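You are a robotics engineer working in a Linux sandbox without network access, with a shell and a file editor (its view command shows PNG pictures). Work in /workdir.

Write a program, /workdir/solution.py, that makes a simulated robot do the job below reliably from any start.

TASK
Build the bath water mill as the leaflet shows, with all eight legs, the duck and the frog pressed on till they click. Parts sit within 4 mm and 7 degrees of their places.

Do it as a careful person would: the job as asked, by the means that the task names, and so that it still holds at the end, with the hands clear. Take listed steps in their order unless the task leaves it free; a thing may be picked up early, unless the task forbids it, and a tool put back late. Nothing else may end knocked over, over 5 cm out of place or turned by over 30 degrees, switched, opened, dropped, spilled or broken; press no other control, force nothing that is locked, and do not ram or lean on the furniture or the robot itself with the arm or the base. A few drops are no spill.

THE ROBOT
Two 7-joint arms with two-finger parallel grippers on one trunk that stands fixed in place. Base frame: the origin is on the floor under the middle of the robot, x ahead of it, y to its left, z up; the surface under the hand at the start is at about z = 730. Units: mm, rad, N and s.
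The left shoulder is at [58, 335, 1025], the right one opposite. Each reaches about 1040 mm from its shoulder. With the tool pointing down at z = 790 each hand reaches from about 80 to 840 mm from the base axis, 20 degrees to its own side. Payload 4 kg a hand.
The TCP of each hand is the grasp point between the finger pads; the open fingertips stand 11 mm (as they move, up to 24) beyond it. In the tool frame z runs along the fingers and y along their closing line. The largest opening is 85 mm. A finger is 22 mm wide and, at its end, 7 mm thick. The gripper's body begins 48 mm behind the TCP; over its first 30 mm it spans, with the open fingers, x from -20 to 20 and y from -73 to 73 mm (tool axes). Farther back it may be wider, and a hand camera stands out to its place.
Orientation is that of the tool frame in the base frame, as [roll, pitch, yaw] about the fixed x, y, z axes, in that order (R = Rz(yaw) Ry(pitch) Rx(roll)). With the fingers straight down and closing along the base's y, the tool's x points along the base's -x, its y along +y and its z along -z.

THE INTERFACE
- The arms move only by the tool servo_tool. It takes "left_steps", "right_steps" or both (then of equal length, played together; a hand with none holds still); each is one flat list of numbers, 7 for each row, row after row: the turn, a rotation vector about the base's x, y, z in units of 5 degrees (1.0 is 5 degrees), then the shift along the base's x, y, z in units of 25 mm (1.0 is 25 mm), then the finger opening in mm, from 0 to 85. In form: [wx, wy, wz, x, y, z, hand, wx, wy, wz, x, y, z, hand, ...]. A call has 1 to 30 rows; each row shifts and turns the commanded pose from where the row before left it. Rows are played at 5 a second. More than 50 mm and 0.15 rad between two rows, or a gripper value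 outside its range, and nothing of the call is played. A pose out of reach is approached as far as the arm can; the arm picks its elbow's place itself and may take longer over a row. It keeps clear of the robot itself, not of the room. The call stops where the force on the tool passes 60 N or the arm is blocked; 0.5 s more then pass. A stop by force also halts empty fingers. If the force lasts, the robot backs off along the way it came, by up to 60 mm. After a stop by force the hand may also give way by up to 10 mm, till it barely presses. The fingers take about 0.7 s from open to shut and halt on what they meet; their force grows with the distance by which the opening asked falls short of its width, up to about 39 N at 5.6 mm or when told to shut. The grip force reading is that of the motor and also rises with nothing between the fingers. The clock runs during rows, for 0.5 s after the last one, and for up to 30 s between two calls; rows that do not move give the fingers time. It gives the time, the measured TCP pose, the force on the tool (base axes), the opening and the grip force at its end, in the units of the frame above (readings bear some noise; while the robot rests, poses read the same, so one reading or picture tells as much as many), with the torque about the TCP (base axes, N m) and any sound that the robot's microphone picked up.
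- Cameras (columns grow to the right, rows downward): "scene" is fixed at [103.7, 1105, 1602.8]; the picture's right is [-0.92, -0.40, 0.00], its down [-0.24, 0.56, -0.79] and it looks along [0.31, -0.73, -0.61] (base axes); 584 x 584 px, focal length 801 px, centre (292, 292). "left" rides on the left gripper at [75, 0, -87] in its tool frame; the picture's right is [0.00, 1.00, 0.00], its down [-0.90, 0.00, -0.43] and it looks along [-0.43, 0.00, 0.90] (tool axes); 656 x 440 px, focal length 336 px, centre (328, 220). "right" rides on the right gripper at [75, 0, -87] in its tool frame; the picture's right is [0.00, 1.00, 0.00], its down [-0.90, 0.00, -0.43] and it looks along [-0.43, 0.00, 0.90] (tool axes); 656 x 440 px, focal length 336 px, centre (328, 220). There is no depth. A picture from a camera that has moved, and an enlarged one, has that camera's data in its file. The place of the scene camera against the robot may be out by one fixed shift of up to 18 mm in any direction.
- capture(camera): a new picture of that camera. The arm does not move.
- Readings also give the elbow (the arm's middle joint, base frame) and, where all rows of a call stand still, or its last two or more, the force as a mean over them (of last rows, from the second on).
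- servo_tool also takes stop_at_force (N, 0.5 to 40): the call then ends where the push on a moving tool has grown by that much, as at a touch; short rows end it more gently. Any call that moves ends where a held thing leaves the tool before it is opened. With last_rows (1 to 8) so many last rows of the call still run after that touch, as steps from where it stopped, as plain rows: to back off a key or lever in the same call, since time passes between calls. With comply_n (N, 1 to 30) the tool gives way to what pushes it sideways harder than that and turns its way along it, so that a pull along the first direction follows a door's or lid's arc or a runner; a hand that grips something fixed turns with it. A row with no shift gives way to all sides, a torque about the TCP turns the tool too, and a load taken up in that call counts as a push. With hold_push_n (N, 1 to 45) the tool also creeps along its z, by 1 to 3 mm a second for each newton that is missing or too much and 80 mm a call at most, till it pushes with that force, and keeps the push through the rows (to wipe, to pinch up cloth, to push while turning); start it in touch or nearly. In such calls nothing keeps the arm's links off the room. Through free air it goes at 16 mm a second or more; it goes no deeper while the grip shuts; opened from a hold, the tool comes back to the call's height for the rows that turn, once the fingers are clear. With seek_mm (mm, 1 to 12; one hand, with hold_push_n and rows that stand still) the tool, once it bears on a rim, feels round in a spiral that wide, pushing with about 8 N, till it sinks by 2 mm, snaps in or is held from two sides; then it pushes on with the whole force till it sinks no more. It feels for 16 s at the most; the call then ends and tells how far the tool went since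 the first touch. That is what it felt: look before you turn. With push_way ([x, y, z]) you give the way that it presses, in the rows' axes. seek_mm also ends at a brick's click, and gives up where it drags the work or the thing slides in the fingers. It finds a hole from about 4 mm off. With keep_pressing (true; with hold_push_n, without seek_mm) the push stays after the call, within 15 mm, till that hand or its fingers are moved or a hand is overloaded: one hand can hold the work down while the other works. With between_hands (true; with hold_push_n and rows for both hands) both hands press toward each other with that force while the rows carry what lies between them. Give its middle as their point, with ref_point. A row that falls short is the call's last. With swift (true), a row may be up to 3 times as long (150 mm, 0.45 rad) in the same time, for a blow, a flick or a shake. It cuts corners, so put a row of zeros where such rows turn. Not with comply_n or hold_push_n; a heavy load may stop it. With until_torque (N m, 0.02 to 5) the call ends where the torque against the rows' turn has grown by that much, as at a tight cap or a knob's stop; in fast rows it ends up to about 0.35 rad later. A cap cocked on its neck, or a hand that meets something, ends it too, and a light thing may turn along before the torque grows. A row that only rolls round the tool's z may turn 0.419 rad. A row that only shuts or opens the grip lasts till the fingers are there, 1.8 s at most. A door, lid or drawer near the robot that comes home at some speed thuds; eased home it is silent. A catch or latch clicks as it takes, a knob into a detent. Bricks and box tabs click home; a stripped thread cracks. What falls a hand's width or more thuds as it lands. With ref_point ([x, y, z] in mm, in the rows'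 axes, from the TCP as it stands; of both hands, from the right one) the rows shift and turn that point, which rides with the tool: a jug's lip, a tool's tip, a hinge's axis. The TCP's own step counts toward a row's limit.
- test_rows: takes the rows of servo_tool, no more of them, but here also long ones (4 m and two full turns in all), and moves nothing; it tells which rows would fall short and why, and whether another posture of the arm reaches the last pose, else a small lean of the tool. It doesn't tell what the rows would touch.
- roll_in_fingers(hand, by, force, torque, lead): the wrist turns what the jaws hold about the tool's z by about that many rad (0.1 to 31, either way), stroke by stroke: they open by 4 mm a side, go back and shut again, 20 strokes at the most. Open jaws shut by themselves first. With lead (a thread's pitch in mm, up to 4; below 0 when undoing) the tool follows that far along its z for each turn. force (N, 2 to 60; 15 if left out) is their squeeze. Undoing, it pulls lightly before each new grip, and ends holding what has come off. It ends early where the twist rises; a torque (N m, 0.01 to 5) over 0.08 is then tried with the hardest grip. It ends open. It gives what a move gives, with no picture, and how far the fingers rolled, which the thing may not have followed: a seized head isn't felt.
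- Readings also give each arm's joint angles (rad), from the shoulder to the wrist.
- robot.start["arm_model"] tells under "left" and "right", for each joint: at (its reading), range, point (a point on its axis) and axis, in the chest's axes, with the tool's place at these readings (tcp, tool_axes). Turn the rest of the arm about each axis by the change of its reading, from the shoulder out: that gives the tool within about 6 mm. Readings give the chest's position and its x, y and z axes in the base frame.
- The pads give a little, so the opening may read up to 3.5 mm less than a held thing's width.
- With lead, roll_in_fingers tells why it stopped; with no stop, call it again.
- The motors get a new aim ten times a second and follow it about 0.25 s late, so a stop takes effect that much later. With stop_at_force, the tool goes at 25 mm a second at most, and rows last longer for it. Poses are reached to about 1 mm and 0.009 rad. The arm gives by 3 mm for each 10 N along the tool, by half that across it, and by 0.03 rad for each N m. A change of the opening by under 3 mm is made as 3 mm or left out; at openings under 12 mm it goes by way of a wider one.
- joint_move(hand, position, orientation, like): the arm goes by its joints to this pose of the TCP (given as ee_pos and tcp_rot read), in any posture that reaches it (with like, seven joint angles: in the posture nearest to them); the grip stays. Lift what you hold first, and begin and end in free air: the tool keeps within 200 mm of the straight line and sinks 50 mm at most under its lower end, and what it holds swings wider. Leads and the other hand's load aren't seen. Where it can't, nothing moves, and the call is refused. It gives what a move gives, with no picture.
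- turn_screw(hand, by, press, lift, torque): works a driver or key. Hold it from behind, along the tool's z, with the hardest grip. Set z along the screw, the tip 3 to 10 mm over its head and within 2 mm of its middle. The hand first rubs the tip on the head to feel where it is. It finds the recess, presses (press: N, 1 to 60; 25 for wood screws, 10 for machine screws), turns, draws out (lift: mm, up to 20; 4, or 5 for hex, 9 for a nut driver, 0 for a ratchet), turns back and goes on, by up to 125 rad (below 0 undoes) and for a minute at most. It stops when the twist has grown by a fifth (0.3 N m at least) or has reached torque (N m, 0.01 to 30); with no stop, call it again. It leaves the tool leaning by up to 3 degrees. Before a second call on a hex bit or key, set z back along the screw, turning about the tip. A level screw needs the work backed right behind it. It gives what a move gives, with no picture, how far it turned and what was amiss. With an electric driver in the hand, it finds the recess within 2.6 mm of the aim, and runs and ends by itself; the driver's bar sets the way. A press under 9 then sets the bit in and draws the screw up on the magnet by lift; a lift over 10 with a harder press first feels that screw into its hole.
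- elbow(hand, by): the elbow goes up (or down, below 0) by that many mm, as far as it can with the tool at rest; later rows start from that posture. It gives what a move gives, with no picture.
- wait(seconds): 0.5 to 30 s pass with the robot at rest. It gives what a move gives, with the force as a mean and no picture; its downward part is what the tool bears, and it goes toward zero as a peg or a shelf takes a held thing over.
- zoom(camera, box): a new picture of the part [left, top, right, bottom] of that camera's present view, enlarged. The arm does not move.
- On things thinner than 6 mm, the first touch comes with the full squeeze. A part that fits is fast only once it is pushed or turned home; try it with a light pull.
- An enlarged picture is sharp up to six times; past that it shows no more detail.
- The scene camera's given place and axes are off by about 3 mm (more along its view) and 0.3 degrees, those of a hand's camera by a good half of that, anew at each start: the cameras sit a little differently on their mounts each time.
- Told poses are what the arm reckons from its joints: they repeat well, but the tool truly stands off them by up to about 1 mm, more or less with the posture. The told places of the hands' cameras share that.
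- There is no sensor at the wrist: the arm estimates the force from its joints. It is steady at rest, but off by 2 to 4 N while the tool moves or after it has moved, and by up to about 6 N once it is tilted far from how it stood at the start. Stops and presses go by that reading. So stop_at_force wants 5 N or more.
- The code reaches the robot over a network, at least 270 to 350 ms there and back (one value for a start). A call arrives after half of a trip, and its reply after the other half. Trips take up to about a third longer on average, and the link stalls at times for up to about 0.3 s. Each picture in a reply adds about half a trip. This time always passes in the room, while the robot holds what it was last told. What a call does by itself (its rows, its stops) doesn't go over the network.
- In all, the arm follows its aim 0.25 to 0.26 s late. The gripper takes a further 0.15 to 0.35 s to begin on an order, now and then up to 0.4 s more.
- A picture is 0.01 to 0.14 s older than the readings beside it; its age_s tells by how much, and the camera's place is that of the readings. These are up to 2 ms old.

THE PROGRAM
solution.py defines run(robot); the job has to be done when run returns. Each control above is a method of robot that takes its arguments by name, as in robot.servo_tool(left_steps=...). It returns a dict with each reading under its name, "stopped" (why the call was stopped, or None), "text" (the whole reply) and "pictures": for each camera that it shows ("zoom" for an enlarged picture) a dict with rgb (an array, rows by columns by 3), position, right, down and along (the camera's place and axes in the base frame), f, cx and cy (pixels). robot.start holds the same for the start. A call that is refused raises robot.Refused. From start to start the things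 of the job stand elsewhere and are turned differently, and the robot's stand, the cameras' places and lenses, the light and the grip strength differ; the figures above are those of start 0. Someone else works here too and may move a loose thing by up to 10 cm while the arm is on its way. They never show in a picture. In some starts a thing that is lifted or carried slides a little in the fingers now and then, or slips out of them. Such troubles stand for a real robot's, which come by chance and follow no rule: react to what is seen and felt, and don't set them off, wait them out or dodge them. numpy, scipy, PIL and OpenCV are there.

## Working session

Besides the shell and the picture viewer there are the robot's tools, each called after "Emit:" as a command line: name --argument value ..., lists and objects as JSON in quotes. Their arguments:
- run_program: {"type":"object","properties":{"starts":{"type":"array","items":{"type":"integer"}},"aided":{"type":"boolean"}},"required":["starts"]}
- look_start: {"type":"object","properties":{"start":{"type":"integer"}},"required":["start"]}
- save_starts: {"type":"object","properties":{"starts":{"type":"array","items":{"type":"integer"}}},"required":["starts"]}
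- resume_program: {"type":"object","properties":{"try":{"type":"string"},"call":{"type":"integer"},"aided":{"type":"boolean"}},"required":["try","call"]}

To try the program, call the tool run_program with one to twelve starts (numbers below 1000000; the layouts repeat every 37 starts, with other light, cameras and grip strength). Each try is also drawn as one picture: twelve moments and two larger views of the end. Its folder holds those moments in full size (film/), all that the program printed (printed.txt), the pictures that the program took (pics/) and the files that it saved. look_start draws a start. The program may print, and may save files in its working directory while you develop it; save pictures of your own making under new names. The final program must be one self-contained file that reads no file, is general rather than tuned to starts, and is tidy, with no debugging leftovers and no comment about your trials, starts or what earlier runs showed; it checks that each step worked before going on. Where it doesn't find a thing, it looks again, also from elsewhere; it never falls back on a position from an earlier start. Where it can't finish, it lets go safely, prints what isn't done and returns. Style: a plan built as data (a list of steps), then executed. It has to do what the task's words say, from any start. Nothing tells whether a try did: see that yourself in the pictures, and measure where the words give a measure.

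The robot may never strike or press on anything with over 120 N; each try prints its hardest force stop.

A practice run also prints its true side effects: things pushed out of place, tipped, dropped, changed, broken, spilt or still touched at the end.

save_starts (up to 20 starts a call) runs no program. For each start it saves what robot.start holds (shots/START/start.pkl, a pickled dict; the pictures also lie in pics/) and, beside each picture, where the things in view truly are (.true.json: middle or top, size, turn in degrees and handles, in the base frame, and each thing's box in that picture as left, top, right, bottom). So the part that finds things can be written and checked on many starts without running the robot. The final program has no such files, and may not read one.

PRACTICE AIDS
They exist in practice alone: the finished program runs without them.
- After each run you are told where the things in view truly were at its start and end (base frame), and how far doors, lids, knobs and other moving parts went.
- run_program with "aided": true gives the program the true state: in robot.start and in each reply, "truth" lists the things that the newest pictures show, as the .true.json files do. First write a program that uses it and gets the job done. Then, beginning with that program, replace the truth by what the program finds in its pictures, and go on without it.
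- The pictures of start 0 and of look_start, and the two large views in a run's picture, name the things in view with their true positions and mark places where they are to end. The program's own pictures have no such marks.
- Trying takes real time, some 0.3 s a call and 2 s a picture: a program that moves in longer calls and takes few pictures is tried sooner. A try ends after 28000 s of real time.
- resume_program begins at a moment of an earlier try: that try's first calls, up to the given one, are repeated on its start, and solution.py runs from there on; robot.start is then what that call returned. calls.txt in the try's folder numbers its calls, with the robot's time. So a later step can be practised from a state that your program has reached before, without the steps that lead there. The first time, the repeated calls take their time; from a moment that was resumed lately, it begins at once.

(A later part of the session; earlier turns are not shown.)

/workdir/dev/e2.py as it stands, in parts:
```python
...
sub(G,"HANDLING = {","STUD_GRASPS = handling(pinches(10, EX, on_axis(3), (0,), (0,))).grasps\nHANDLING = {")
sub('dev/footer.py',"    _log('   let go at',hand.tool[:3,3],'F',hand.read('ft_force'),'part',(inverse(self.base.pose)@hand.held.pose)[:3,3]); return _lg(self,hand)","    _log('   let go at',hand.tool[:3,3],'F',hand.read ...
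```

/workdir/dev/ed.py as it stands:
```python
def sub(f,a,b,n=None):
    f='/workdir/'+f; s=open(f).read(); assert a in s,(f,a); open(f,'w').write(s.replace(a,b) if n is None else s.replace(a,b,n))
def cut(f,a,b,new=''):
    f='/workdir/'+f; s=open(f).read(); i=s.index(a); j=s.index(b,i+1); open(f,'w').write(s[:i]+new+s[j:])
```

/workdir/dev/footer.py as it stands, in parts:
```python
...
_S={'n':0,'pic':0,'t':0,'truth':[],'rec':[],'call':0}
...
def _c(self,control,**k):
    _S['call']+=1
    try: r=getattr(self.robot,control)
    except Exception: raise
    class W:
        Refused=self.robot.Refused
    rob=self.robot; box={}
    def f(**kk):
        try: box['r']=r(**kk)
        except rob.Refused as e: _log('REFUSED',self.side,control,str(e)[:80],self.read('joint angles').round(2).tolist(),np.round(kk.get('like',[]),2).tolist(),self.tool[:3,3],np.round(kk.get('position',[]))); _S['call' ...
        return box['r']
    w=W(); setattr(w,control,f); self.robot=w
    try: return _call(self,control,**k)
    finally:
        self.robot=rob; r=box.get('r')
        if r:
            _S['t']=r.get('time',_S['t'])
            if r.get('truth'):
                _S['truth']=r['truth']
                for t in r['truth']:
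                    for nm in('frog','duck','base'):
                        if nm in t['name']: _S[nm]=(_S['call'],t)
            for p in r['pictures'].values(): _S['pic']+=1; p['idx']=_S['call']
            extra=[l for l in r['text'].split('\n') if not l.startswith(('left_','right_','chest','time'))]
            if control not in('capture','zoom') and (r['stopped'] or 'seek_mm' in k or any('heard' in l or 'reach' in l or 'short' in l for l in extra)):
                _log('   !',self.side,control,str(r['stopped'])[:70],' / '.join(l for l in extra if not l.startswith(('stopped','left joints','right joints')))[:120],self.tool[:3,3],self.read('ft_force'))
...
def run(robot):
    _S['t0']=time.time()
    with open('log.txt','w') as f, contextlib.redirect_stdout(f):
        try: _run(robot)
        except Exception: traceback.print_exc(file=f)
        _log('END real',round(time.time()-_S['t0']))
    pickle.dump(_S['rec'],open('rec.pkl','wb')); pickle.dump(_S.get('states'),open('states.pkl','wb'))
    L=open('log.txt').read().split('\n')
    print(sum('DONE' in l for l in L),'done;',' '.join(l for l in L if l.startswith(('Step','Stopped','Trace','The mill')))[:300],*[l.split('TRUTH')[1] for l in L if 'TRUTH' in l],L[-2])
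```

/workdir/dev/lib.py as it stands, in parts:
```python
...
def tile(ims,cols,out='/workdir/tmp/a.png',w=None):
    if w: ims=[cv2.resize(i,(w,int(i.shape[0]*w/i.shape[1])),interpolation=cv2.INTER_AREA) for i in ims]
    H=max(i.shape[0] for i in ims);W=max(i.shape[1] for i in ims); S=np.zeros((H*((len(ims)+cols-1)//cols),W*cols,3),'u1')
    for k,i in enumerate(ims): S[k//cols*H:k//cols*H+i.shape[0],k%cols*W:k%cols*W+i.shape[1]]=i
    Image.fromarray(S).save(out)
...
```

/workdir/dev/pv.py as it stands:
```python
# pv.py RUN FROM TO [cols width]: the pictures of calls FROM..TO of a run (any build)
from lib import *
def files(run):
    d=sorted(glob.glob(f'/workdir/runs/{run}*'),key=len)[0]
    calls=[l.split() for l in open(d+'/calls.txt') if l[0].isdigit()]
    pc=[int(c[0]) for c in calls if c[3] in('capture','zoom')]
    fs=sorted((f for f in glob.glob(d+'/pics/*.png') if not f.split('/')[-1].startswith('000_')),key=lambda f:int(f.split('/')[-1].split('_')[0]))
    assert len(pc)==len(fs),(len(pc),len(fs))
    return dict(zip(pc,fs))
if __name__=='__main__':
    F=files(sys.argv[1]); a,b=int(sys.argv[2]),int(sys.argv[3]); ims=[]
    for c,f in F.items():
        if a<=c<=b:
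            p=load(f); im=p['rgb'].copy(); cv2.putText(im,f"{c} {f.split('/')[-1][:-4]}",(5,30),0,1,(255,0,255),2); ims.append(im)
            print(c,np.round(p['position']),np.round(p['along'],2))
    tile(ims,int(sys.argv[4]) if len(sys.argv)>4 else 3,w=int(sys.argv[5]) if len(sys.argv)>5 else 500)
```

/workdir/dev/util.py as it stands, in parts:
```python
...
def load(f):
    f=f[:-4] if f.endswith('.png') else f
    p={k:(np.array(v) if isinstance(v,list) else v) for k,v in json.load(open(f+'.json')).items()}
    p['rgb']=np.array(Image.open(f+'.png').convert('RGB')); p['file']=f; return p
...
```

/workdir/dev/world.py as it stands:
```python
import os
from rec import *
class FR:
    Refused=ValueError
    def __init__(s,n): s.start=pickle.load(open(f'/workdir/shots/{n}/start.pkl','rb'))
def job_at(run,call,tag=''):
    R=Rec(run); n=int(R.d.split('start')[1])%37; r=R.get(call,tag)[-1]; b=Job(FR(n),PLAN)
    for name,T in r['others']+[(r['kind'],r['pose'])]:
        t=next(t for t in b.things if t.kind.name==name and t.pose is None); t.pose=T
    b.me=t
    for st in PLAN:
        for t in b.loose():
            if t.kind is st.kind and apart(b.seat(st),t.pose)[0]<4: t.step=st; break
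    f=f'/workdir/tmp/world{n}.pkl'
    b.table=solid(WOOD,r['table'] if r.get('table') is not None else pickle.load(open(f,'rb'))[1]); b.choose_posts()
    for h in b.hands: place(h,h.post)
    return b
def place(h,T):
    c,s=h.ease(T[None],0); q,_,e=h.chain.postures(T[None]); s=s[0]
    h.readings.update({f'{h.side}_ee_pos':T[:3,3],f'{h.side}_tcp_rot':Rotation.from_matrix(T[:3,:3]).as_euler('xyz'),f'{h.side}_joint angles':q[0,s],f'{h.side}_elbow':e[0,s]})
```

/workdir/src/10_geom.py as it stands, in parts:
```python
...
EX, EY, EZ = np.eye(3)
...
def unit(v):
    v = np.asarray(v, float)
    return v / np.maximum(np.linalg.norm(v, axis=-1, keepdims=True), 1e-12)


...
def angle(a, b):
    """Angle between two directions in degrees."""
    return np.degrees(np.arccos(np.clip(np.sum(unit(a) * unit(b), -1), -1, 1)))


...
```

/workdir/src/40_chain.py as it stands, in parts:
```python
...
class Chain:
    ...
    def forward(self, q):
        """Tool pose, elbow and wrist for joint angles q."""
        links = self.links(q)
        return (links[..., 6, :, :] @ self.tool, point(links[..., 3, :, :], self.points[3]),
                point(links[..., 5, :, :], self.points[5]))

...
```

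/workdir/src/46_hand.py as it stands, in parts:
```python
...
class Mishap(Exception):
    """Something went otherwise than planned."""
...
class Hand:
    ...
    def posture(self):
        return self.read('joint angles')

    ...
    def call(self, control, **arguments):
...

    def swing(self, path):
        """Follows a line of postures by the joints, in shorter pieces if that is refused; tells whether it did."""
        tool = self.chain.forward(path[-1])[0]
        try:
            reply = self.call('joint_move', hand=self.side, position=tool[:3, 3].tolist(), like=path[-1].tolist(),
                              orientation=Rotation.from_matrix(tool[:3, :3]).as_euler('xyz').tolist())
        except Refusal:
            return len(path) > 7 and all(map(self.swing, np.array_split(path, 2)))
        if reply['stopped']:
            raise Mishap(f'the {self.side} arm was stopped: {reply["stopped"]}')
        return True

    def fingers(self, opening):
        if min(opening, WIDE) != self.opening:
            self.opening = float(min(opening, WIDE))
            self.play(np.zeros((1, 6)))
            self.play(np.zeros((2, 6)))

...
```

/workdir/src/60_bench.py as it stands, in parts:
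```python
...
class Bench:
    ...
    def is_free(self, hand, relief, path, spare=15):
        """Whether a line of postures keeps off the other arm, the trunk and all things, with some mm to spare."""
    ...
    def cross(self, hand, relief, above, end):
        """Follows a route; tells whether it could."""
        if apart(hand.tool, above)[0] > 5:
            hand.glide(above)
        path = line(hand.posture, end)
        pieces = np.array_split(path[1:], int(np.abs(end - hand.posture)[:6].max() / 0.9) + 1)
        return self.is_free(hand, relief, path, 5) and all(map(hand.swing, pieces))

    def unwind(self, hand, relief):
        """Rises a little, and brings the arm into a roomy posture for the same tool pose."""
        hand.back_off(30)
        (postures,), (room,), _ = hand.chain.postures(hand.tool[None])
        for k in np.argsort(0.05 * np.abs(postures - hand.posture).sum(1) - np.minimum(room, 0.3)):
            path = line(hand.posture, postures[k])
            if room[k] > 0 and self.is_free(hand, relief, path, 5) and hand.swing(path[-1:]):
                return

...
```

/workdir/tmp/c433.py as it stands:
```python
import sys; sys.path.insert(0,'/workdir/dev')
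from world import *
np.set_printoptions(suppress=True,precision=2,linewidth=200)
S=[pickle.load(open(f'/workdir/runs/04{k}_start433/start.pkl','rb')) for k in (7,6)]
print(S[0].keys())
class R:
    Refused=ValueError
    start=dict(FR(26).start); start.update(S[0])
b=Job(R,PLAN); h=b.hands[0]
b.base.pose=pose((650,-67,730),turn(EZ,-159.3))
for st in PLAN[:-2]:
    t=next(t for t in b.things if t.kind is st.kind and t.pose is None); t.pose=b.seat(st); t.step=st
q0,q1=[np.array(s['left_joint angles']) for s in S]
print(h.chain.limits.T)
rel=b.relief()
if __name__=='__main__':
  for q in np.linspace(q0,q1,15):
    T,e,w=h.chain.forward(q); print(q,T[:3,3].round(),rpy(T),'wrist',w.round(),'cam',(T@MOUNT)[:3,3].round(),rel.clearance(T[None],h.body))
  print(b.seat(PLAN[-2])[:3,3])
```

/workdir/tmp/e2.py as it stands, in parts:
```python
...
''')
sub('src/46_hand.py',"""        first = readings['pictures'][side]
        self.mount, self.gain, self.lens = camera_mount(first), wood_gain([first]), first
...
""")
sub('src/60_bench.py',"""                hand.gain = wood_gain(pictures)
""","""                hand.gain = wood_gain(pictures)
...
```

Emit:
resume_program --try "045_start433" --call 871

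```text
start 433: the program ran to its end; ended at 1712 s after 22 calls; force stops 0; side effects: wm frog is still touched; picture: runs/050_start433/film.png
truly, at the start (base frame, mm): water mill base middle [649.0, -66.0, 744.0], turned -160.0 degrees; yellow notched beam middle [629.0, 297.0, 755.0], turned 90.0 degrees; yellow notched beam middle [725.0, 220.0, 755.0], turned -90.0 degrees; orange paddle wheel middle [650.0, -277.0, 774.0], turned -90.0 degrees; pink paddle wheel middle [650.0, -384.0, 774.0], turned -90.0 degrees; white mill deck middle [816.0, -415.0, 760.0], turned -86.0 degrees; blue mill hopper middle [496.0, -289.0, 764.0], turned 33.0 degrees; blue mill hopper middle [555.0, -379.0, 764.0], turned -84.0 degrees; red mill leg middle [481.0, 265.0, 742.0], turned -63.0 degrees; green mill leg middle [535.0, 192.0, 768.0], turned 101.0 degrees; red mill leg middle [535.0, 366.0, 740.0], turned -25.0 degrees; green mill leg middle [579.0, 169.0, 748.0], turned -44.0 degrees; red mill leg middle [534.0, 326.0, 749.0], turned 70.0 degrees; green mill leg middle [616.0, 151.0, 748.0], turned -88.0 degrees; red mill leg middle [471.0, 77.0, 740.0], turned 77.0 degrees; green mill leg middle [619.0, 104.0, 748.0], turned 34.0 degrees
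truly, at the end (base frame, mm): water mill base middle [650.0, -67.0, 744.0], turned -159.0 degrees; yellow notched beam middle [670.0, -120.0, 813.0], turned -159.0 degrees; yellow notched beam middle [645.0, -53.0, 813.0], turned 21.0 degrees; orange paddle wheel middle [697.0, -70.0, 812.0], turned -160.0 degrees; pink paddle wheel middle [616.0, -101.0, 812.0], turned -159.0 degrees; white mill deck middle [657.0, -86.0, 888.0], turned 20.0 degrees; blue mill hopper middle [711.0, -65.0, 887.0], turned -74.0 degrees; blue mill hopper middle [603.0, -105.0, 887.0], turned -146.0 degrees; red mill leg middle [759.0, -86.0, 777.0], turned -3.0 degrees; green mill leg middle [759.0, -86.0, 851.0], turned 30.0 degrees; red mill leg middle [555.0, -86.0, 777.0], turned 83.0 degrees; green mill leg middle [556.0, -86.0, 851.0], turned 86.0 degrees; red mill leg middle [581.0, -153.0, 777.0], turned 175.0 degrees; green mill leg middle [581.0, -153.0, 851.0], turned -87.0 degrees; red mill leg middle [733.0, -19.0, 777.0], turned 176.0 degrees; green mill leg middle [734.0, -19.0, 851.0], turned 115.0 degrees
up dt 2.2 None max 0.45 z 1082.3
whole refused it found no way there; nothing moved
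back dt 1.3 None max 0.0 z 1082.5
half dt 6.4 None max 1.58 z 1063.9
half dt 6.4 None max 1.6 z 1133.8
quarter dt 3.2 None max 0.74 z 1087.5
quarter dt 3.5 None max 0.85 z 1064.0
quarter dt 3.3 None max 0.79 z 1064.6
quarter dt 3.3 None max 0.81 z 1082.4
roll dt 11.9 None max 3.19 z 1082.6
roll dt 11.8 None max 3.2 z 1082.4
roll dt 5.7 None max 1.6 z 1083.0
roll dt 5.7 None max 1.6 z 1082.9
roll dt 3.3 None max 0.81 z 1082.1
roll dt 3.4 None max 0.81 z 1082.3
down dt 2.3 None max 0.44 z 843.3
half low dt 5.7 None max 1.58 z 825.1
half low dt 5.7 None max 1.6 z 887.7
third low dt 4.1 None max 1.06 z 836.8
third low dt 4.0 None max 1.04 z 823.5
third low dt 4.2 None max 1.08 z 844.0
```

```bash
cd /workdir && grep -c UNWIND runs/04[04]*/log.txt | tr '\n' ' '; echo; grep -h REFUSED runs/04[04]*/log.txt | wc -l; grep -h REFUSED runs/04[04]*/log.txt | head -30 | cut -c1-250; grep -c joint_move runs/045*/calls.txt | tr '\n' ' '
```

```text
runs/040_start296/log.txt:0 runs/040_start298/log.txt:0 runs/040_start299/log.txt:0 runs/040_start301/log.txt:0 runs/040_start302/log.txt:0 runs/040_start304/log.txt:0 runs/040_start305/log.txt:0 runs/040_start307/log.txt:0 runs/040_start308/log.txt:1 runs/040_start310/log.txt:0 runs/040_start311/log.txt:0 runs/040_start312/log.txt:0 runs/044_start313/log.txt:0 runs/044_start314/log.txt:0 runs/044_start315/log.txt:0 runs/044_start317/log.txt:0 runs/044_start318/log.txt:0 runs/044_start320/log.txt:0 runs/044_start321/log.txt:0 runs/044_start323/log.txt:0 runs/044_start324/log.txt:0 runs/044_start326/log.txt:0 runs/044_start327/log.txt:4 runs/044_start329/log.txt:0 
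11
[769 c396] REFUSED right joint_move it found no way there; nothing moved [1.19, 0.96, -0.5, 1.3, 1.69, 0.83, -1.82] [0.53, 0.99, -0.62, 0.98, 1.15, 1.13, 1.76] [314.5 419.  920. ] [688.  88. 929.]
[2102 c1022] REFUSED right joint_move it found no way there; nothing moved [-0.31, 0.97, -0.96, 1.54, 1.08, 0.89, 2.35] [0.27, 0.86, -0.64, 0.79, 0.24, 1.45, -2.16] [ 649.4 -212.5  829.6] [ 592.   38. 1015.]
[286 c140] REFUSED left joint_move it found no way there; nothing moved [-0.87, 0.68, 0.05, 1.88, -0.93, 0.83, -0.83] [-0.54, 1.02, -0.63, 1.48, -0.48, 1.03, 2.08] [469.5 567.5 834.8] [572. 182. 875.]
[1445 c741] REFUSED left joint_move it found no way there; nothing moved [0.87, 1.05, -0.61, 0.87, 0.35, 1.15, -2.39] [0.54, 0.64, -0.84, 1.34, 0.73, 1.37, 1.52] [ 332.7 -311.   868.3] [ 406.  -79. 1005.]
[323 c166] REFUSED right joint_move it found no way there; nothing moved [0.78, 1.22, -0.82, 0.7, 0.73, 0.87, 0.09] [0.73, 0.95, -0.65, 1.27, 1.36, 1.4, 1.09] [464.4 399.2 868.3] [555.  95. 914.]
[1186 c590] REFUSED right joint_move it found no way there; nothing moved [0.78, 1.28, -1.04, 1.07, 1.36, 0.71, -0.54] [0.86, 1.0, -0.63, 1.15, 1.54, 1.42, 1.17] [351.2 425.6 817.5] [561. 174. 954.]
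[1761 c950] REFUSED left joint_move it found no way there; nothing moved [-0.18, 1.03, -0.62, 1.07, 0.29, 1.1, -1.89] [0.51, 0.7, -0.72, 0.92, 0.67, 1.54, 1.99] [681.5 200.9 832. ] [ 523.  -65. 1080.]
[2353 c1178] REFUSED left joint_move it found no way there; nothing moved [0.85, 1.13, -0.84, 1.25, 1.48, 0.84, -1.07] [0.94, 1.24, -0.56, 0.89, 1.52, 1.16, 1.34] [ 375.  -356.2  819.5] [ 574. -273.  831.]
[140 c56] REFUSED right joint_move it found no way there; nothing moved [0.9, 0.99, -0.58, 1.61, 1.86, 0.78, 1.14] [0.78, 1.14, -0.58, 1.01, 1.39, 1.35, -1.99] [401.1 283.6 816.7] [605. 132. 853.]
[314 c155] REFUSED left joint_move it found no way there; nothing moved [-0.82, 0.69, 0.04, 2.06, -1.2, 0.86, -0.53] [-0.43, 1.05, -0.62, 1.48, -0.47, 1.03, 2.12] [478.2 477.6 833.3] [549. 136. 857.]
[1066 c520] REFUSED right joint_move it found no way there; nothing moved [0.64, 1.08, -0.59, 0.75, 0.09, 1.28, 1.33] [-0.01, 1.05, -0.61, 1.04, -0.6, 1.41, -1.24] [432.8 255.  899.3] [527.  60. 997.]
runs/045_start408/calls.txt:149 runs/045_start411/calls.txt:125 runs/045_start427/calls.txt:206 runs/045_start430/calls.txt:110 runs/045_start431/calls.txt:132 runs/045_start433/calls.txt:250 runs/045_start434/calls.txt:147 runs/045_start436/calls.txt:116 runs/045_start439/calls.txt:138 runs/045_start441/calls.txt:120 runs/045_start442/calls.txt:151 runs/045_start443/calls.txt:134 
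```

```bash
cd /workdir/dev && cat > ../tmp/ref.py <<'E'
import sys,re; sys.path.insert(0,'/workdir/tmp')
from c433 import *
from scipy.spatial.transform import Slerp
def feats(h,a,c,tag):
    T,e,w=h.chain.forward(np.linspace(a,c,41)); p=T[:,:3,3]; u=unit(p[-1]-p[0]); s=np.clip((p-p[0])@u,0,np.linalg.norm(p[-1]-p[0]))
    dev=np.linalg.norm(p-p[0]-s[:,None]*u,axis=1).max(); sink=min(p[0,2],p[-1,2])-p[:,2].min()
    g=T[:,2,:3]; tilt=angle(g,g[0]); tl=angle(T[:,:3,2],-EZ)
    print(tag,f'dq {np.abs(c-a).max():.2f} dev {dev:.0f} sink {sink:.0f} gravity turn end {tilt[-1]:.0f} max {tilt.max():.0f} lean {tl[0]:.0f} {tl.min():.0f} {tl.max():.0f} {tl[-1]:.0f} minz {p[:,2].min():.0f}')
d=(q1-q0)*1.09; up=np.array([0,-0.45,0,0,0,0,0])
feats(h,q0,q0+d,'low whole (strayed)'); feats(h,q0+up,q0+up+d,'high whole refused')
feats(h,q0+up,q0+up+d/2,'high half slow'); feats(h,q0+up+d/2,q0+up+d,'high half slow');feats(h,q0,q0+d/2,'low half'); feats(h,q0+d/2,q0+d,'low half')
feats(h,q0+up,q0+up-3.2*np.eye(7)[6],'roll 3.2 slow');feats(h,q0+up,q0+up-1.6*np.eye(7)[6],'roll 1.6')
for f in sorted(glob.glob('/workdir/runs/0[34]*/log.txt')):
    for l in open(f):
        if 'REFUSED' in l and 'no way' in l:
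            m=re.findall(r'\[([-\d., ]+)\]',l); a,c=[np.array(eval(x)) for x in m[:2]]
            feats(b.hands['right' in l],a,c,f.split('/')[-2]+l.split(']')[0])
E
python ../tmp/ref.py
```

```text
dict_keys(['stopped', 'text', 'time', 'left_ee_pos', 'left_tcp_rot', 'left_ft_force', 'left_wrist_torque', 'left_grip_width', 'left_grasp_force', 'left_joint angles', 'left_elbow', 'right_ee_pos', 'right_tcp_rot', 'right_ft_force', 'right_wrist_torque', 'right_grip_width', 'right_grasp_force', 'right_joint angles', 'right_elbow', "left joints allow a turn about the tool's z of", 'chest position', 'chest axes', 'arm_model'])
[[-3.05 -2.2  -3.05  0.03 -3.05 -2.04 -3.05]
 [ 3.05  2.2   3.05  2.53  3.05  2.04  3.05]]
low whole (strayed) dq 3.22 dev 32 sink 21 gravity turn end 10 max 30 lean 28 2 33 33 minz 823
high whole refused dq 3.22 dev 36 sink 21 gravity turn end 38 max 73 lean 47 26 47 37 minz 1061
high half slow dq 1.61 dev 10 sink 3 gravity turn end 70 max 70 lean 47 27 47 27 minz 1061
high half slow dq 1.61 dev 9 sink 0 gravity turn end 63 max 63 lean 27 26 37 37 minz 1064
low half dq 1.61 dev 12 sink 2 gravity turn end 30 max 30 lean 28 2 28 2 minz 823
low half dq 1.61 dev 11 sink 0 gravity turn end 35 max 35 lean 2 2 33 33 minz 825
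roll 3.2 slow dq 3.20 dev 0 sink 0 gravity turn end 95 max 95 lean 47 47 47 47 minz 1082
roll 1.6 dq 1.60 dev 0 sink 0 gravity turn end 64 max 64 lean 47 47 47 47 minz 1082
030_start35[919 c492 dq 3.02 dev 27 sink 0 gravity turn end 89 max 89 lean 24 24 65 65 minz 824
030_start35[1013 c540 dq 3.28 dev 43 sink 0 gravity turn end 88 max 89 lean 53 35 53 35 minz 815
030_start36[226 c102 dq 4.33 dev 39 sink 22 gravity turn end 91 max 91 lean 35 34 56 56 minz 825
030_start36[1069 c539 dq 2.41 dev 24 sink 0 gravity turn end 91 max 91 lean 35 35 55 55 minz 821
030_start36[1629 c830 dq 2.12 dev 15 sink 5 gravity turn end 41 max 41 lean 28 13 28 13 minz 964
030_start36[1803 c907 dq 2.97 dev 24 sink 0 gravity turn end 20 max 35 lean 34 0 34 14 minz 832
031_start36[2196 c976 dq 4.16 dev 36 sink 1 gravity turn end 1 max 42 lean 27 14 27 27 minz 966
031_start36[2196 c976 dq 2.08 dev 10 sink 2 gravity turn end 42 max 42 lean 27 14 27 14 minz 965
033_start101[3232 c1535 dq 3.31 dev 2 sink 0 gravity turn end 84 max 84 lean 34 34 50 50 minz 809
033_start67[526 c248 dq 2.99 dev 6 sink 0 gravity turn end 90 max 90 lean 35 35 55 55 minz 811
033_start67[992 c499 dq 4.64 dev 24 sink 0 gravity turn end 9 max 24 lean 16 6 16 7 minz 864
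033_start72[802 c434 dq 3.20 dev 56 sink 0 gravity turn end 89 max 90 lean 54 35 54 35 minz 813
033_start72[1160 c628 dq 2.73 dev 41 sink 0 gravity turn end 90 max 90 lean 35 35 55 55 minz 818
033_start73[224 c103 dq 2.01 dev 21 sink 0 gravity turn end 90 max 90 lean 37 37 54 54 minz 820
033_start73[2077 c964 dq 3.91 dev 59 sink 0 gravity turn end 89 max 89 lean 35 35 55 55 minz 809
033_start73[2857 c1356 dq 4.17 dev 36 sink 1 gravity turn end 0 max 41 lean 27 14 27 27 minz 964
033_start73[2857 c1356 dq 2.09 dev 10 sink 1 gravity turn end 41 max 41 lean 27 14 27 14 minz 964
037_start211[459 c242 dq 1.63 dev 18 sink 0 gravity turn end 28 max 28 lean 3 3 25 25 minz 876
037_start211[525 c280 dq 3.67 dev 14 sink 0 gravity turn end 1 max 15 lean 12 3 12 12 minz 820
037_start211[671 c345 dq 3.51 dev 13 sink 0 gravity turn end 1 max 14 lean 12 2 12 11 minz 822
037_start211[2256 c1145 dq 3.34 dev 39 sink 18 gravity turn end 1 max 31 lean 27 4 27 26 minz 808
037_start217[722 c416 dq 3.41 dev 37 sink 0 gravity turn end 101 max 101 lean 47 47 55 55 minz 811
037_start220[826 c432 dq 3.33 dev 53 sink 0 gravity turn end 88 max 89 lean 53 35 53 35 minz 812
037_start220[1336 c686 dq 2.72 dev 36 sink 0 gravity turn end 90 max 90 lean 35 35 55 55 minz 819
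037_start220[1818 c932 dq 3.68 dev 10 sink 0 gravity turn end 84 max 84 lean 35 35 49 49 minz 808
037_start221[219 c101 dq 1.96 dev 25 sink 0 gravity turn end 90 max 90 lean 36 36 55 55 minz 817
037_start221[777 c413 dq 3.78 dev 66 sink 0 gravity turn end 101 max 101 lean 45 45 55 55 minz 804
037_start221[1392 c739 dq 1.99 dev 15 sink 5 gravity turn end 38 max 38 lean 27 10 27 10 minz 957
037_start226[915 c475 dq 3.95 dev 45 sink 0 gravity turn end 90 max 90 lean 35 35 54 54 minz 821
037_start232[1130 c571 dq 1.75 dev 20 sink 0 gravity turn end 82 max 82 lean 52 52 66 66 minz 846
037_start232[1134 c572 dq 0.86 dev 3 sink 0 gravity turn end 43 max 43 lean 61 61 66 66 minz 886
037_start232[1137 c573 dq 0.42 dev 0 sink 0 gravity turn end 21 max 21 lean 64 64 66 66 minz 903
037_start232[1137 c573 dq 0.22 dev 0 sink 0 gravity turn end 10 max 10 lean 64 64 65 65 minz 903
037_start232[1139 c574 dq 0.34 dev 3 sink 1 gravity turn end 0 max 0 lean 64 64 64 64 minz 929
038_start49[193 c100 dq 2.85 dev 28 sink 5 gravity turn end 90 max 90 lean 24 24 65 65 minz 865
038_start55[1495 c656 dq 3.65 dev 9 sink 0 gravity turn end 85 max 85 lean 39 39 46 46 minz 870
038_start55[2089 c893 dq 2.89 dev 14 sink 0 gravity turn end 89 max 89 lean 44 44 45 45 minz 815
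039_start1[253 c114 dq 3.94 dev 25 sink 8 gravity turn end 91 max 92 lean 56 35 56 35 minz 816
039_start2[279 c125 dq 3.33 dev 119 sink 0 gravity turn end 90 max 92 lean 54 36 55 36 minz 890
039_start4[522 c224 dq 3.53 dev 10 sink 0 gravity turn end 90 max 91 lean 55 35 55 35 minz 854
039_start8[262 c114 dq 3.45 dev 9 sink 0 gravity turn end 91 max 92 lean 55 36 55 36 minz 811
040_start296[769 c396 dq 3.58 dev 48 sink 0 gravity turn end 89 max 90 lean 54 35 54 35 minz 920
040_start298[2102 c1022 dq 4.51 dev 21 sink 0 gravity turn end 0 max 23 lean 16 7 16 16 minz 830
040_start299[286 c140 dq 2.91 dev 37 sink 3 gravity turn end 89 max 89 lean 34 34 55 55 minz 831
040_start301[1445 c741 dq 3.91 dev 6 sink 0 gravity turn end 1 max 21 lean 15 6 15 15 minz 872
040_start302[323 c166 dq 1.00 dev 43 sink 20 gravity turn end 77 max 77 lean 32 20 45 45 minz 847
040_start305[1186 c590 dq 1.71 dev 43 sink 3 gravity turn end 91 max 91 lean 36 31 55 55 minz 812
040_start308[1761 c950 dq 3.88 dev 29 sink 0 gravity turn end 1 max 21 lean 15 6 15 15 minz 835
044_start313[2353 c1178 dq 2.41 dev 17 sink 8 gravity turn end 82 max 82 lean 34 34 49 49 minz 810
044_start314[140 c56 dq 3.13 dev 37 sink 0 gravity turn end 90 max 90 lean 44 44 48 45 minz 813
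044_start314[314 c155 dq 2.65 dev 23 sink 1 gravity turn end 99 max 99 lean 43 43 55 55 minz 834
044_start317[1066 c520 dq 2.57 dev 17 sink 0 gravity turn end 90 max 90 lean 25 25 65 65 minz 901
```

```bash
cd /workdir/dev && cat >> ../tmp/ref.py <<'E'
print('-----')
def feats(h,a,c,tag):
    T,e,w=h.chain.forward(np.linspace(a,c,41)); g=T[:,2,:3]
    arc=unit(np.linspace(g[0],g[-1],200)); dev=angle(g[:,None],arc[None]).min(1).max()
    Rs=Slerp([0,1],Rotation.from_matrix(T[[0,-1],:3,:3]))(np.linspace(0,1,41)).as_matrix(); dev2=angle(g,Rs[:,2]).max()
    return (round(dev),round(dev2),round(float(np.abs(c-a).max()),1))
print('strayed',feats(h,q0,q0+d,''),'refused',feats(h,q0+up,q0+up+d,''),'slow',feats(h,q0+up,q0+up+d/2,''),feats(h,q0+up+d/2,q0+up+d,''),feats(h,q0+up,q0+up-3.2*np.eye(7)[6],''),'plain',feats(h,q0,q0+d/2,''),feats(h,q0+d/2,q0+d,''),feats(h,q0+up,q0+up-1.6*np.eye(7)[6],''))
out=[]
for f in sorted(glob.glob('/workdir/runs/0[34]*/log.txt')):
    for l in open(f):
        if 'REFUSED' in l and 'no way' in l:
            m=re.findall(r'\[([-\d., ]+)\]',l); a,c=[np.array(eval(x)) for x in m[:2]]
            out.append(feats(b.hands['right' in l],a,c,''))
print(sorted(out))
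E
python ../tmp/ref.py | sed -n '/-----/,$p'
```

```text
-----
strayed (30, 30, 3.2) refused (64, 74, 3.2) slow (21, 3, 1.6) (22, 4, 1.6) (49, 95, 3.2) plain (13, 5, 1.6) (13, 6, 1.6) (10, 0, 1.6)
[(0, 0, 0.2), (0, 0, 0.4), (0, 1, 0.3), (3, 1, 0.9), (10, 4, 1.6), (13, 14, 3.5), (14, 5, 1.8), (15, 15, 3.7), (15, 20, 4.6), (16, 6, 2.0), (18, 5, 2.1), (18, 5, 2.1), (18, 6, 2.1), (18, 22, 3.0), (20, 21, 3.9), (21, 6, 1.0), (21, 21, 3.9), (23, 23, 4.5), (31, 31, 3.3), (33, 10, 2.4), (33, 13, 1.7), (41, 41, 4.2), (41, 41, 4.2), (41, 64, 4.3), (41, 74, 3.7), (42, 14, 2.4), (42, 80, 3.9), (42, 84, 4.0), (43, 13, 2.0), (44, 13, 2.0), (44, 20, 2.9), (45, 7, 3.0), (45, 7, 3.5), (45, 16, 3.0), (45, 16, 3.3), (45, 17, 3.3), (45, 73, 2.9), (45, 87, 2.6), (46, 3, 2.9), (46, 16, 3.9), (46, 19, 3.2), (46, 82, 3.5), (47, 94, 3.8), (48, 19, 3.6), (48, 83, 3.7), (49, 75, 3.1), (50, 5, 3.4), (50, 76, 2.7), (50, 79, 3.3), (51, 34, 3.3), (51, 75, 2.7), (52, 81, 2.7)]
```

```bash
cd /workdir/dev && cat > ../tmp/e3.py <<'E'
import sys; sys.path.insert(0,'/workdir/dev')
from ed import *
cut('src/46_hand.py','    def swing(self, path):','    def fingers(','''    def assume(self, posture):
        """Goes to a posture by the joints; tells whether the robot would."""
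        tool = self.chain.forward(posture)[0]
        try:
            reply = self.call('joint_move', hand=self.side, position=tool[:3, 3].tolist(), like=posture.tolist(),
                              orientation=Rotation.from_matrix(tool[:3, :3]).as_euler('xyz').tolist())
        except Refusal:
            return False
        if reply['stopped']:
            raise Mishap(f'the {self.side} arm was stopped: {reply["stopped"]}')
        return True

    def swing(self, path):
        """Follows a line of postures in pieces, which leave the robot no room for a way of its own, and in shorter
        ones if it refuses; tells whether it did."""
        if len(path) <= 16 and self.assume(path[-1]):
            return True
        return len(path) > 7 and all(map(self.swing, np.array_split(path, 2)))

''')
sub('src/60_bench.py',"""        pieces = np.array_split(path[1:], int(np.abs(end - hand.posture)[:6].max() / 0.9) + 1)
        return self.is_free(hand, relief, path, 5) and all(map(hand.swing, pieces))
""","""        return self.is_free(hand, relief, path, 5) and hand.swing(path[1:])
""")
sub('src/60_bench.py',"hand.swing(path[-1:])","hand.swing(path[1:])")
sub('dev/footer.py',"    rob=self.robot; box={}\n","    rob=self.robot; box={}; q0=self.posture; t0=_S['t']+time.process_time()-_S.get('cpu',0); hn=self.held and self.held.kind.name\n")
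sub('dev/footer.py',"            _S['t']=r.get('time',_S['t'])\n","            _S['t']=r.get('time',_S['t']); _S['cpu']=time.process_time()\n            if control=='joint_move': _S.setdefault('moves',[]).append((_S['call'],self.side,hn,q0,self.posture,np.array(k['like']),_S['t']-t0))\n")
sub('dev/footer.py',"    pickle.dump(_S['rec'],","    pickle.dump(_S.get('moves'),open('moves.pkl','wb')); pickle.dump(_S['rec'],")
E
python ../tmp/e3.py; cd ../runs/045_start427; awk '$2>500 && $2<1300' calls.txt | awk '$4=="capture"||$4=="zoom"{printf "%s:%s:%s ", $1,int($2),substr($4,1,3)}'
```

```text
251:508:cap 259:522:zoo 262:526:zoo 267:540:cap 275:553:zoo 278:559:zoo 288:587:cap 290:590:cap 292:593:cap 294:596:cap 296:599:cap 298:602:cap 305:632:cap 307:635:cap 309:638:cap 311:641:cap 313:644:cap 315:647:cap 321:695:zoo 324:700:zoo 327:705:zoo 330:710:zoo 344:754:zoo 347:759:zoo 350:764:zoo 353:768:zoo 376:836:zoo 379:841:zoo 382:847:zoo 385:852:zoo 407:918:zoo 410:922:zoo 418:947:cap 420:949:cap 422:952:cap 424:955:cap 426:957:cap 428:961:cap 435:992:cap 437:995:cap 439:997:cap 441:1001:cap 443:1003:cap 445:1006:cap 451:1044:zoo 454:1048:zoo 457:1053:zoo 460:1058:zoo 482:1126:zoo 485:1131:zoo 488:1137:zoo 491:1141:zoo 513:1219:zoo 516:1224:zoo 519:1230:zoo 522:1235:zoo 536:1281:zoo 539:1285:zoo 542:1291:cap 543:1292:zoo 546:1299:cap 
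```

View /workdir/runs/045_start427/film.png

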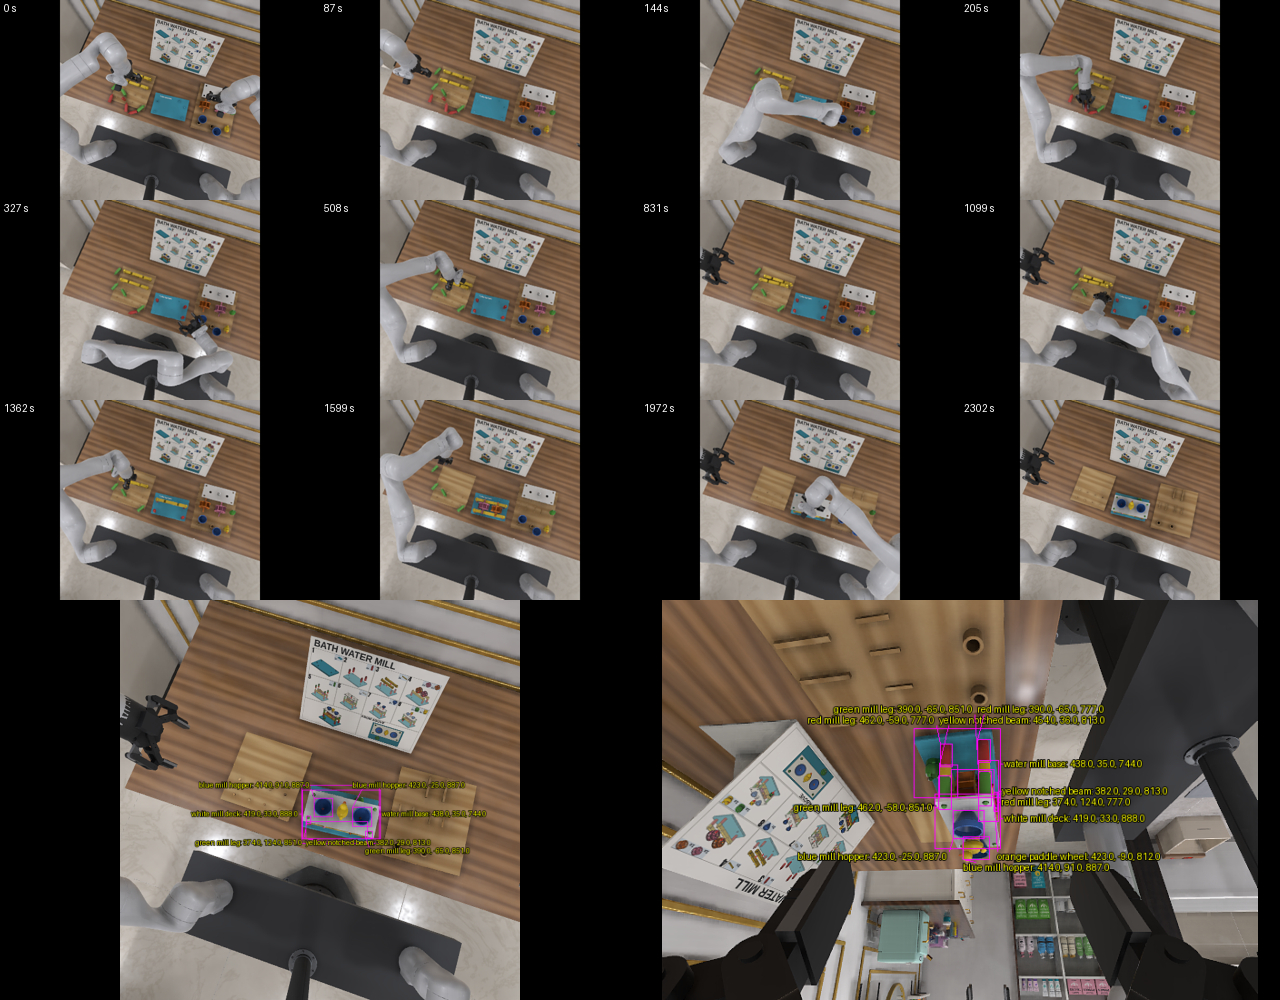

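```bash
cd /workdir/dev && python pv.py 045_start427 225 278 3 450 && awk '$1>=240 && $1<=282' ../runs/045_start427/calls.txt | awk '{printf "%s:%s:%s ", $1,int($2),substr($4,1,3)}'
```

```text
225 [ 392. -518. 1134.] [ 0.07  0.86 -0.5 ]
227 [284.  28. 795.] [ 0.67  0.72 -0.18]
228 [ 392. -518. 1134.] [ 0.07  0.86 -0.5 ]
239 [283.  28. 833.] [ 0.67  0.72 -0.17]
240 [ 392. -518. 1134.] [ 0.07  0.86 -0.5 ]
245 [602. 160. 990.] [-0.31  0.53 -0.79]
248 [669. 410. 990.] [-0.53 -0.31 -0.79]
251 [511. 244. 895.] [-0.02  0.42 -0.91]
259 [510. 137. 990.] [-0.01  0.62 -0.79]
262 [668. 411. 990.] [-0.53 -0.31 -0.79]
267 [508. 394. 895.] [ 0.01 -0.43 -0.9 ]
275 [ 509.  433. 1022.] [ 0.21 -0.39 -0.9 ]
278 [574. 135. 990.] [-0.    0.62 -0.79]
240:486:zoo 241:488:ser 242:491:joi 243:493:joi 244:494:ser 245:495:zoo 246:498:joi 247:499:ser 248:499:zoo 249:507:joi 250:508:ser 251:508:cap 252:511:ser 253:512:ser 254:514:ser 255:516:ser 256:517:ser 257:520:joi 258:521:ser 259:522:zoo 260:525:joi 261:526:ser 262:526:zoo 263:530:ser 264:531:ser 265:539:joi 266:540:ser 267:540:cap 268:543:ser 269:544:ser 270:545:ser 271:548:ser 272:549:ser 273:551:joi 274:553:ser 275:553:zoo 276:557:joi 277:558:ser 278:559:zoo 279:561:ser 280:564:joi 281:567:joi 282:568:ser 
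```

View /workdir/tmp/a.png

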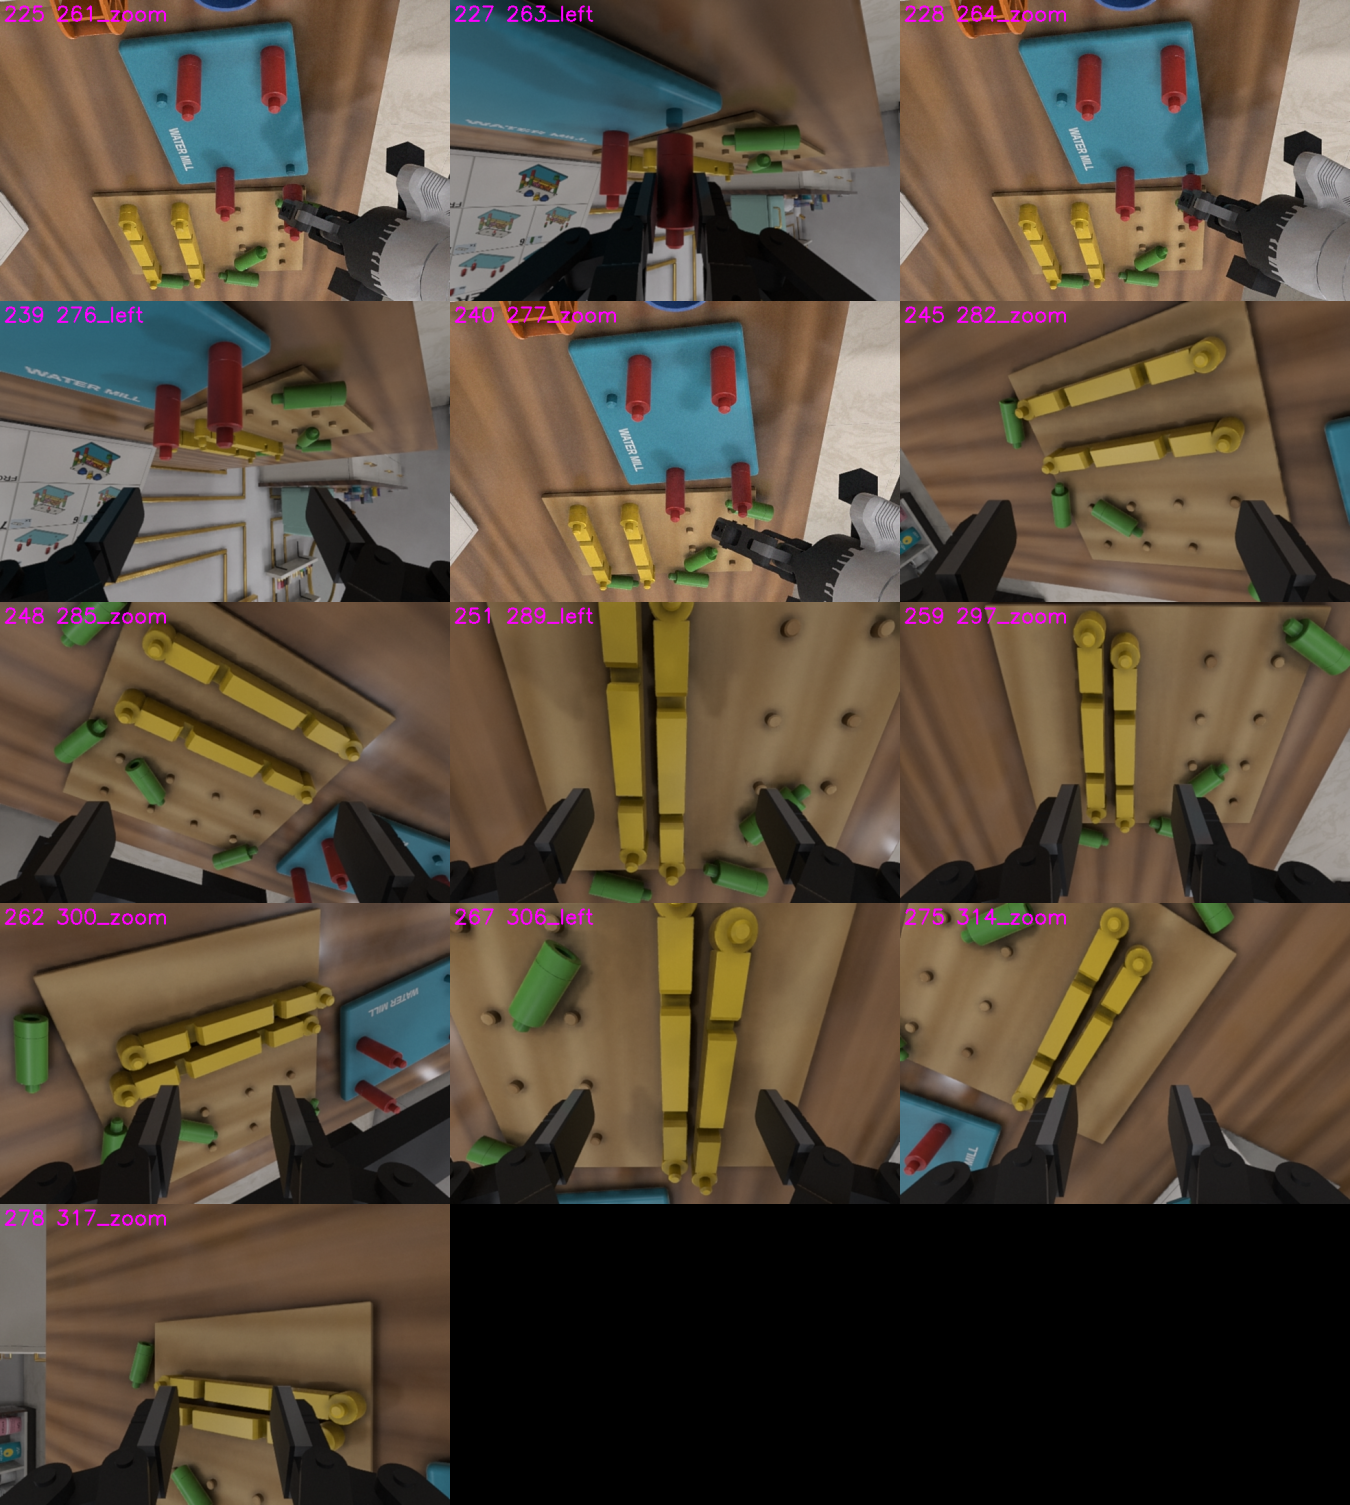

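```bash
cd /workdir/dev && python - <<'E'
from pv import *
F=files('045_start427'); ims=[]
for c in (324,330,344,353,376,385,410,451,460,482,491,513,522,536,539,546):
    p=load(F[c]); im=p['rgb'].copy(); cv2.putText(im,f"{c}",(5,30),0,1,(255,0,255),2); ims.append(im)
tile(ims,4,w=380)
E
awk '$1>=330 && $1<=560' ../runs/045_start427/calls.txt | awk '{printf "%s:%s:%s ", $1,int($2),substr($4,1,1)}' | cut -c1-2500; cd ..; grep -h "^Step" runs/0[34]*/log.txt runs/045*/printed.txt | sed 's/Step [0-9]: //; s/\(red leg\|green leg\|orange wheel\|pink wheel\|beam\|hopper\|frog\|duck\|deck\)/X/' | sort | uniq -c | sort -rn | head -20
```

```text
330:710:z 331:728:s 332:729:s 333:732:j 334:734:s 335:737:s 336:742:s 337:743:s 338:745:s 339:747:s 340:748:s 341:750:s 342:752:j 343:753:s 344:754:z 345:757:j 346:758:s 347:759:z 348:762:j 349:763:s 350:764:z 351:767:j 352:768:s 353:768:z 354:787:j 355:789:j 356:790:s 357:792:s 358:793:s 359:797:j 360:800:j 361:803:j 362:806:s 363:809:s 364:813:s 365:815:s 366:816:s 367:818:s 368:820:s 369:821:s 370:825:j 371:828:j 372:831:j 373:832:s 374:835:j 375:836:s 376:836:z 377:839:j 378:840:s 379:841:z 380:846:j 381:847:s 382:847:z 383:850:j 384:851:s 385:852:z 386:871:j 387:872:s 388:875:s 389:876:s 390:879:j 391:882:j 392:885:j 393:888:s 394:891:s 395:895:s 396:896:s 397:898:s 398:900:s 399:901:s 400:903:s 401:906:j 402:909:j 403:912:j 404:913:s 405:916:j 406:917:s 407:918:z 408:921:j 409:922:s 410:922:z 411:925:s 412:928:j 413:930:j 414:932:s 415:944:j 416:945:s 417:946:s 418:947:c 419:949:s 420:949:c 421:951:s 422:952:c 423:954:s 424:955:c 425:957:s 426:957:c 427:960:s 428:961:c 429:968:j 430:975:j 431:976:s 432:989:j 433:990:s 434:991:s 435:992:c 436:994:s 437:995:c 438:997:s 439:997:c 440:1000:s 441:1001:c 442:1003:s 443:1003:c 444:1005:s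 445:1006:c 446:1014:j 447:1020:j 448:1022:s 449:1042:j 450:1043:s 451:1044:z 452:1047:j 453:1048:s 454:1048:z 455:1051:j 456:1053:s 457:1053:z 458:1056:j 459:1057:s 460:1058:z 461:1076:j 462:1077:s 463:1079:s 464:1081:s 465:1085:j 466:1088:j 467:1092:j 468:1095:s 469:1098:s 470:1101:s 471:1103:s 472:1104:s 473:1106:s 474:1107:s 475:1109:s 476:1113:j 477:1117:j 478:1120:j 479:1122:s 480:1124:j 481:1125:s 482:1126:z 483:1129:j 484:1130:s 485:1131:z 486:1135:j 487:1136:s 488:1137:z 489:1140:j 490:1141:s 491:1141:z 492:1160:j 493:1161:s 494:1163:s 495:1165:s 496:1170:j 497:1175:j 498:1180:j 499:1183:s 500:1186:s 501:1190:s 502:1191:s 503:1193:s 504:1194:s 505:1196:s 506:1198:s 507:1203:j 508:1208:j 509:1213:j 510:1214:s 511:1217:j 512:1218:s 513:1219:z 514:1222:j 515:1223:s 516:1224:z 517:1229:j 518:1230:s 519:1230:z 520:1233:j 521:1234:s 522:1235:z 523:1253:s 524:1254:s 525:1258:j 526:1260:s 527:1263:s 528:1269:s 529:1271:s 530:1272:s 531:1274:s 532:1275:s 533:1277:s 534:1279:j 535:1280:s 536:1281:z 537:1284:j 538:1285:s 539:1285:z 540:1289:j 541:1291:s 542:1291:c 543:1292:z 544:1297:j 545:1298:s 546:1299:c 547:1301:s 548:1303:s 549:1304:s 550:1307:s 551:1308:s 552:1310:s 553:1311:s 554:1313:s 555:1313:c 556:1315:s 557:1319:j 558:1323:j 559:1325:s 560:1326:c 
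     83 no loose X is known.
     81 no way to take a X.
     80 the X is not where it was.
     63 the X slipped out.
     62 the X was dropped.
     31 the fingers missed the X.
     23 the left hand fell short.
     23 the X is not held fit for its seat.
     14 the X has moved.
      9 the fingers missed the X
      9 no move.
      3 no free way for the left hand.
      2 the right arm was stopped: stopped (right hand): the held thing left the tool; the commanded pose is now the measured one.
      2 the fingers met something by the X.
      1 the right hand fell short.
      1 the mill is not where it was.
      1 the left arm was stopped: stopped (left hand): the held thing left the tool; the commanded pose is now the measured one.
      1 the X does not go onto its seat.
      1 no free way for the right hand.
```

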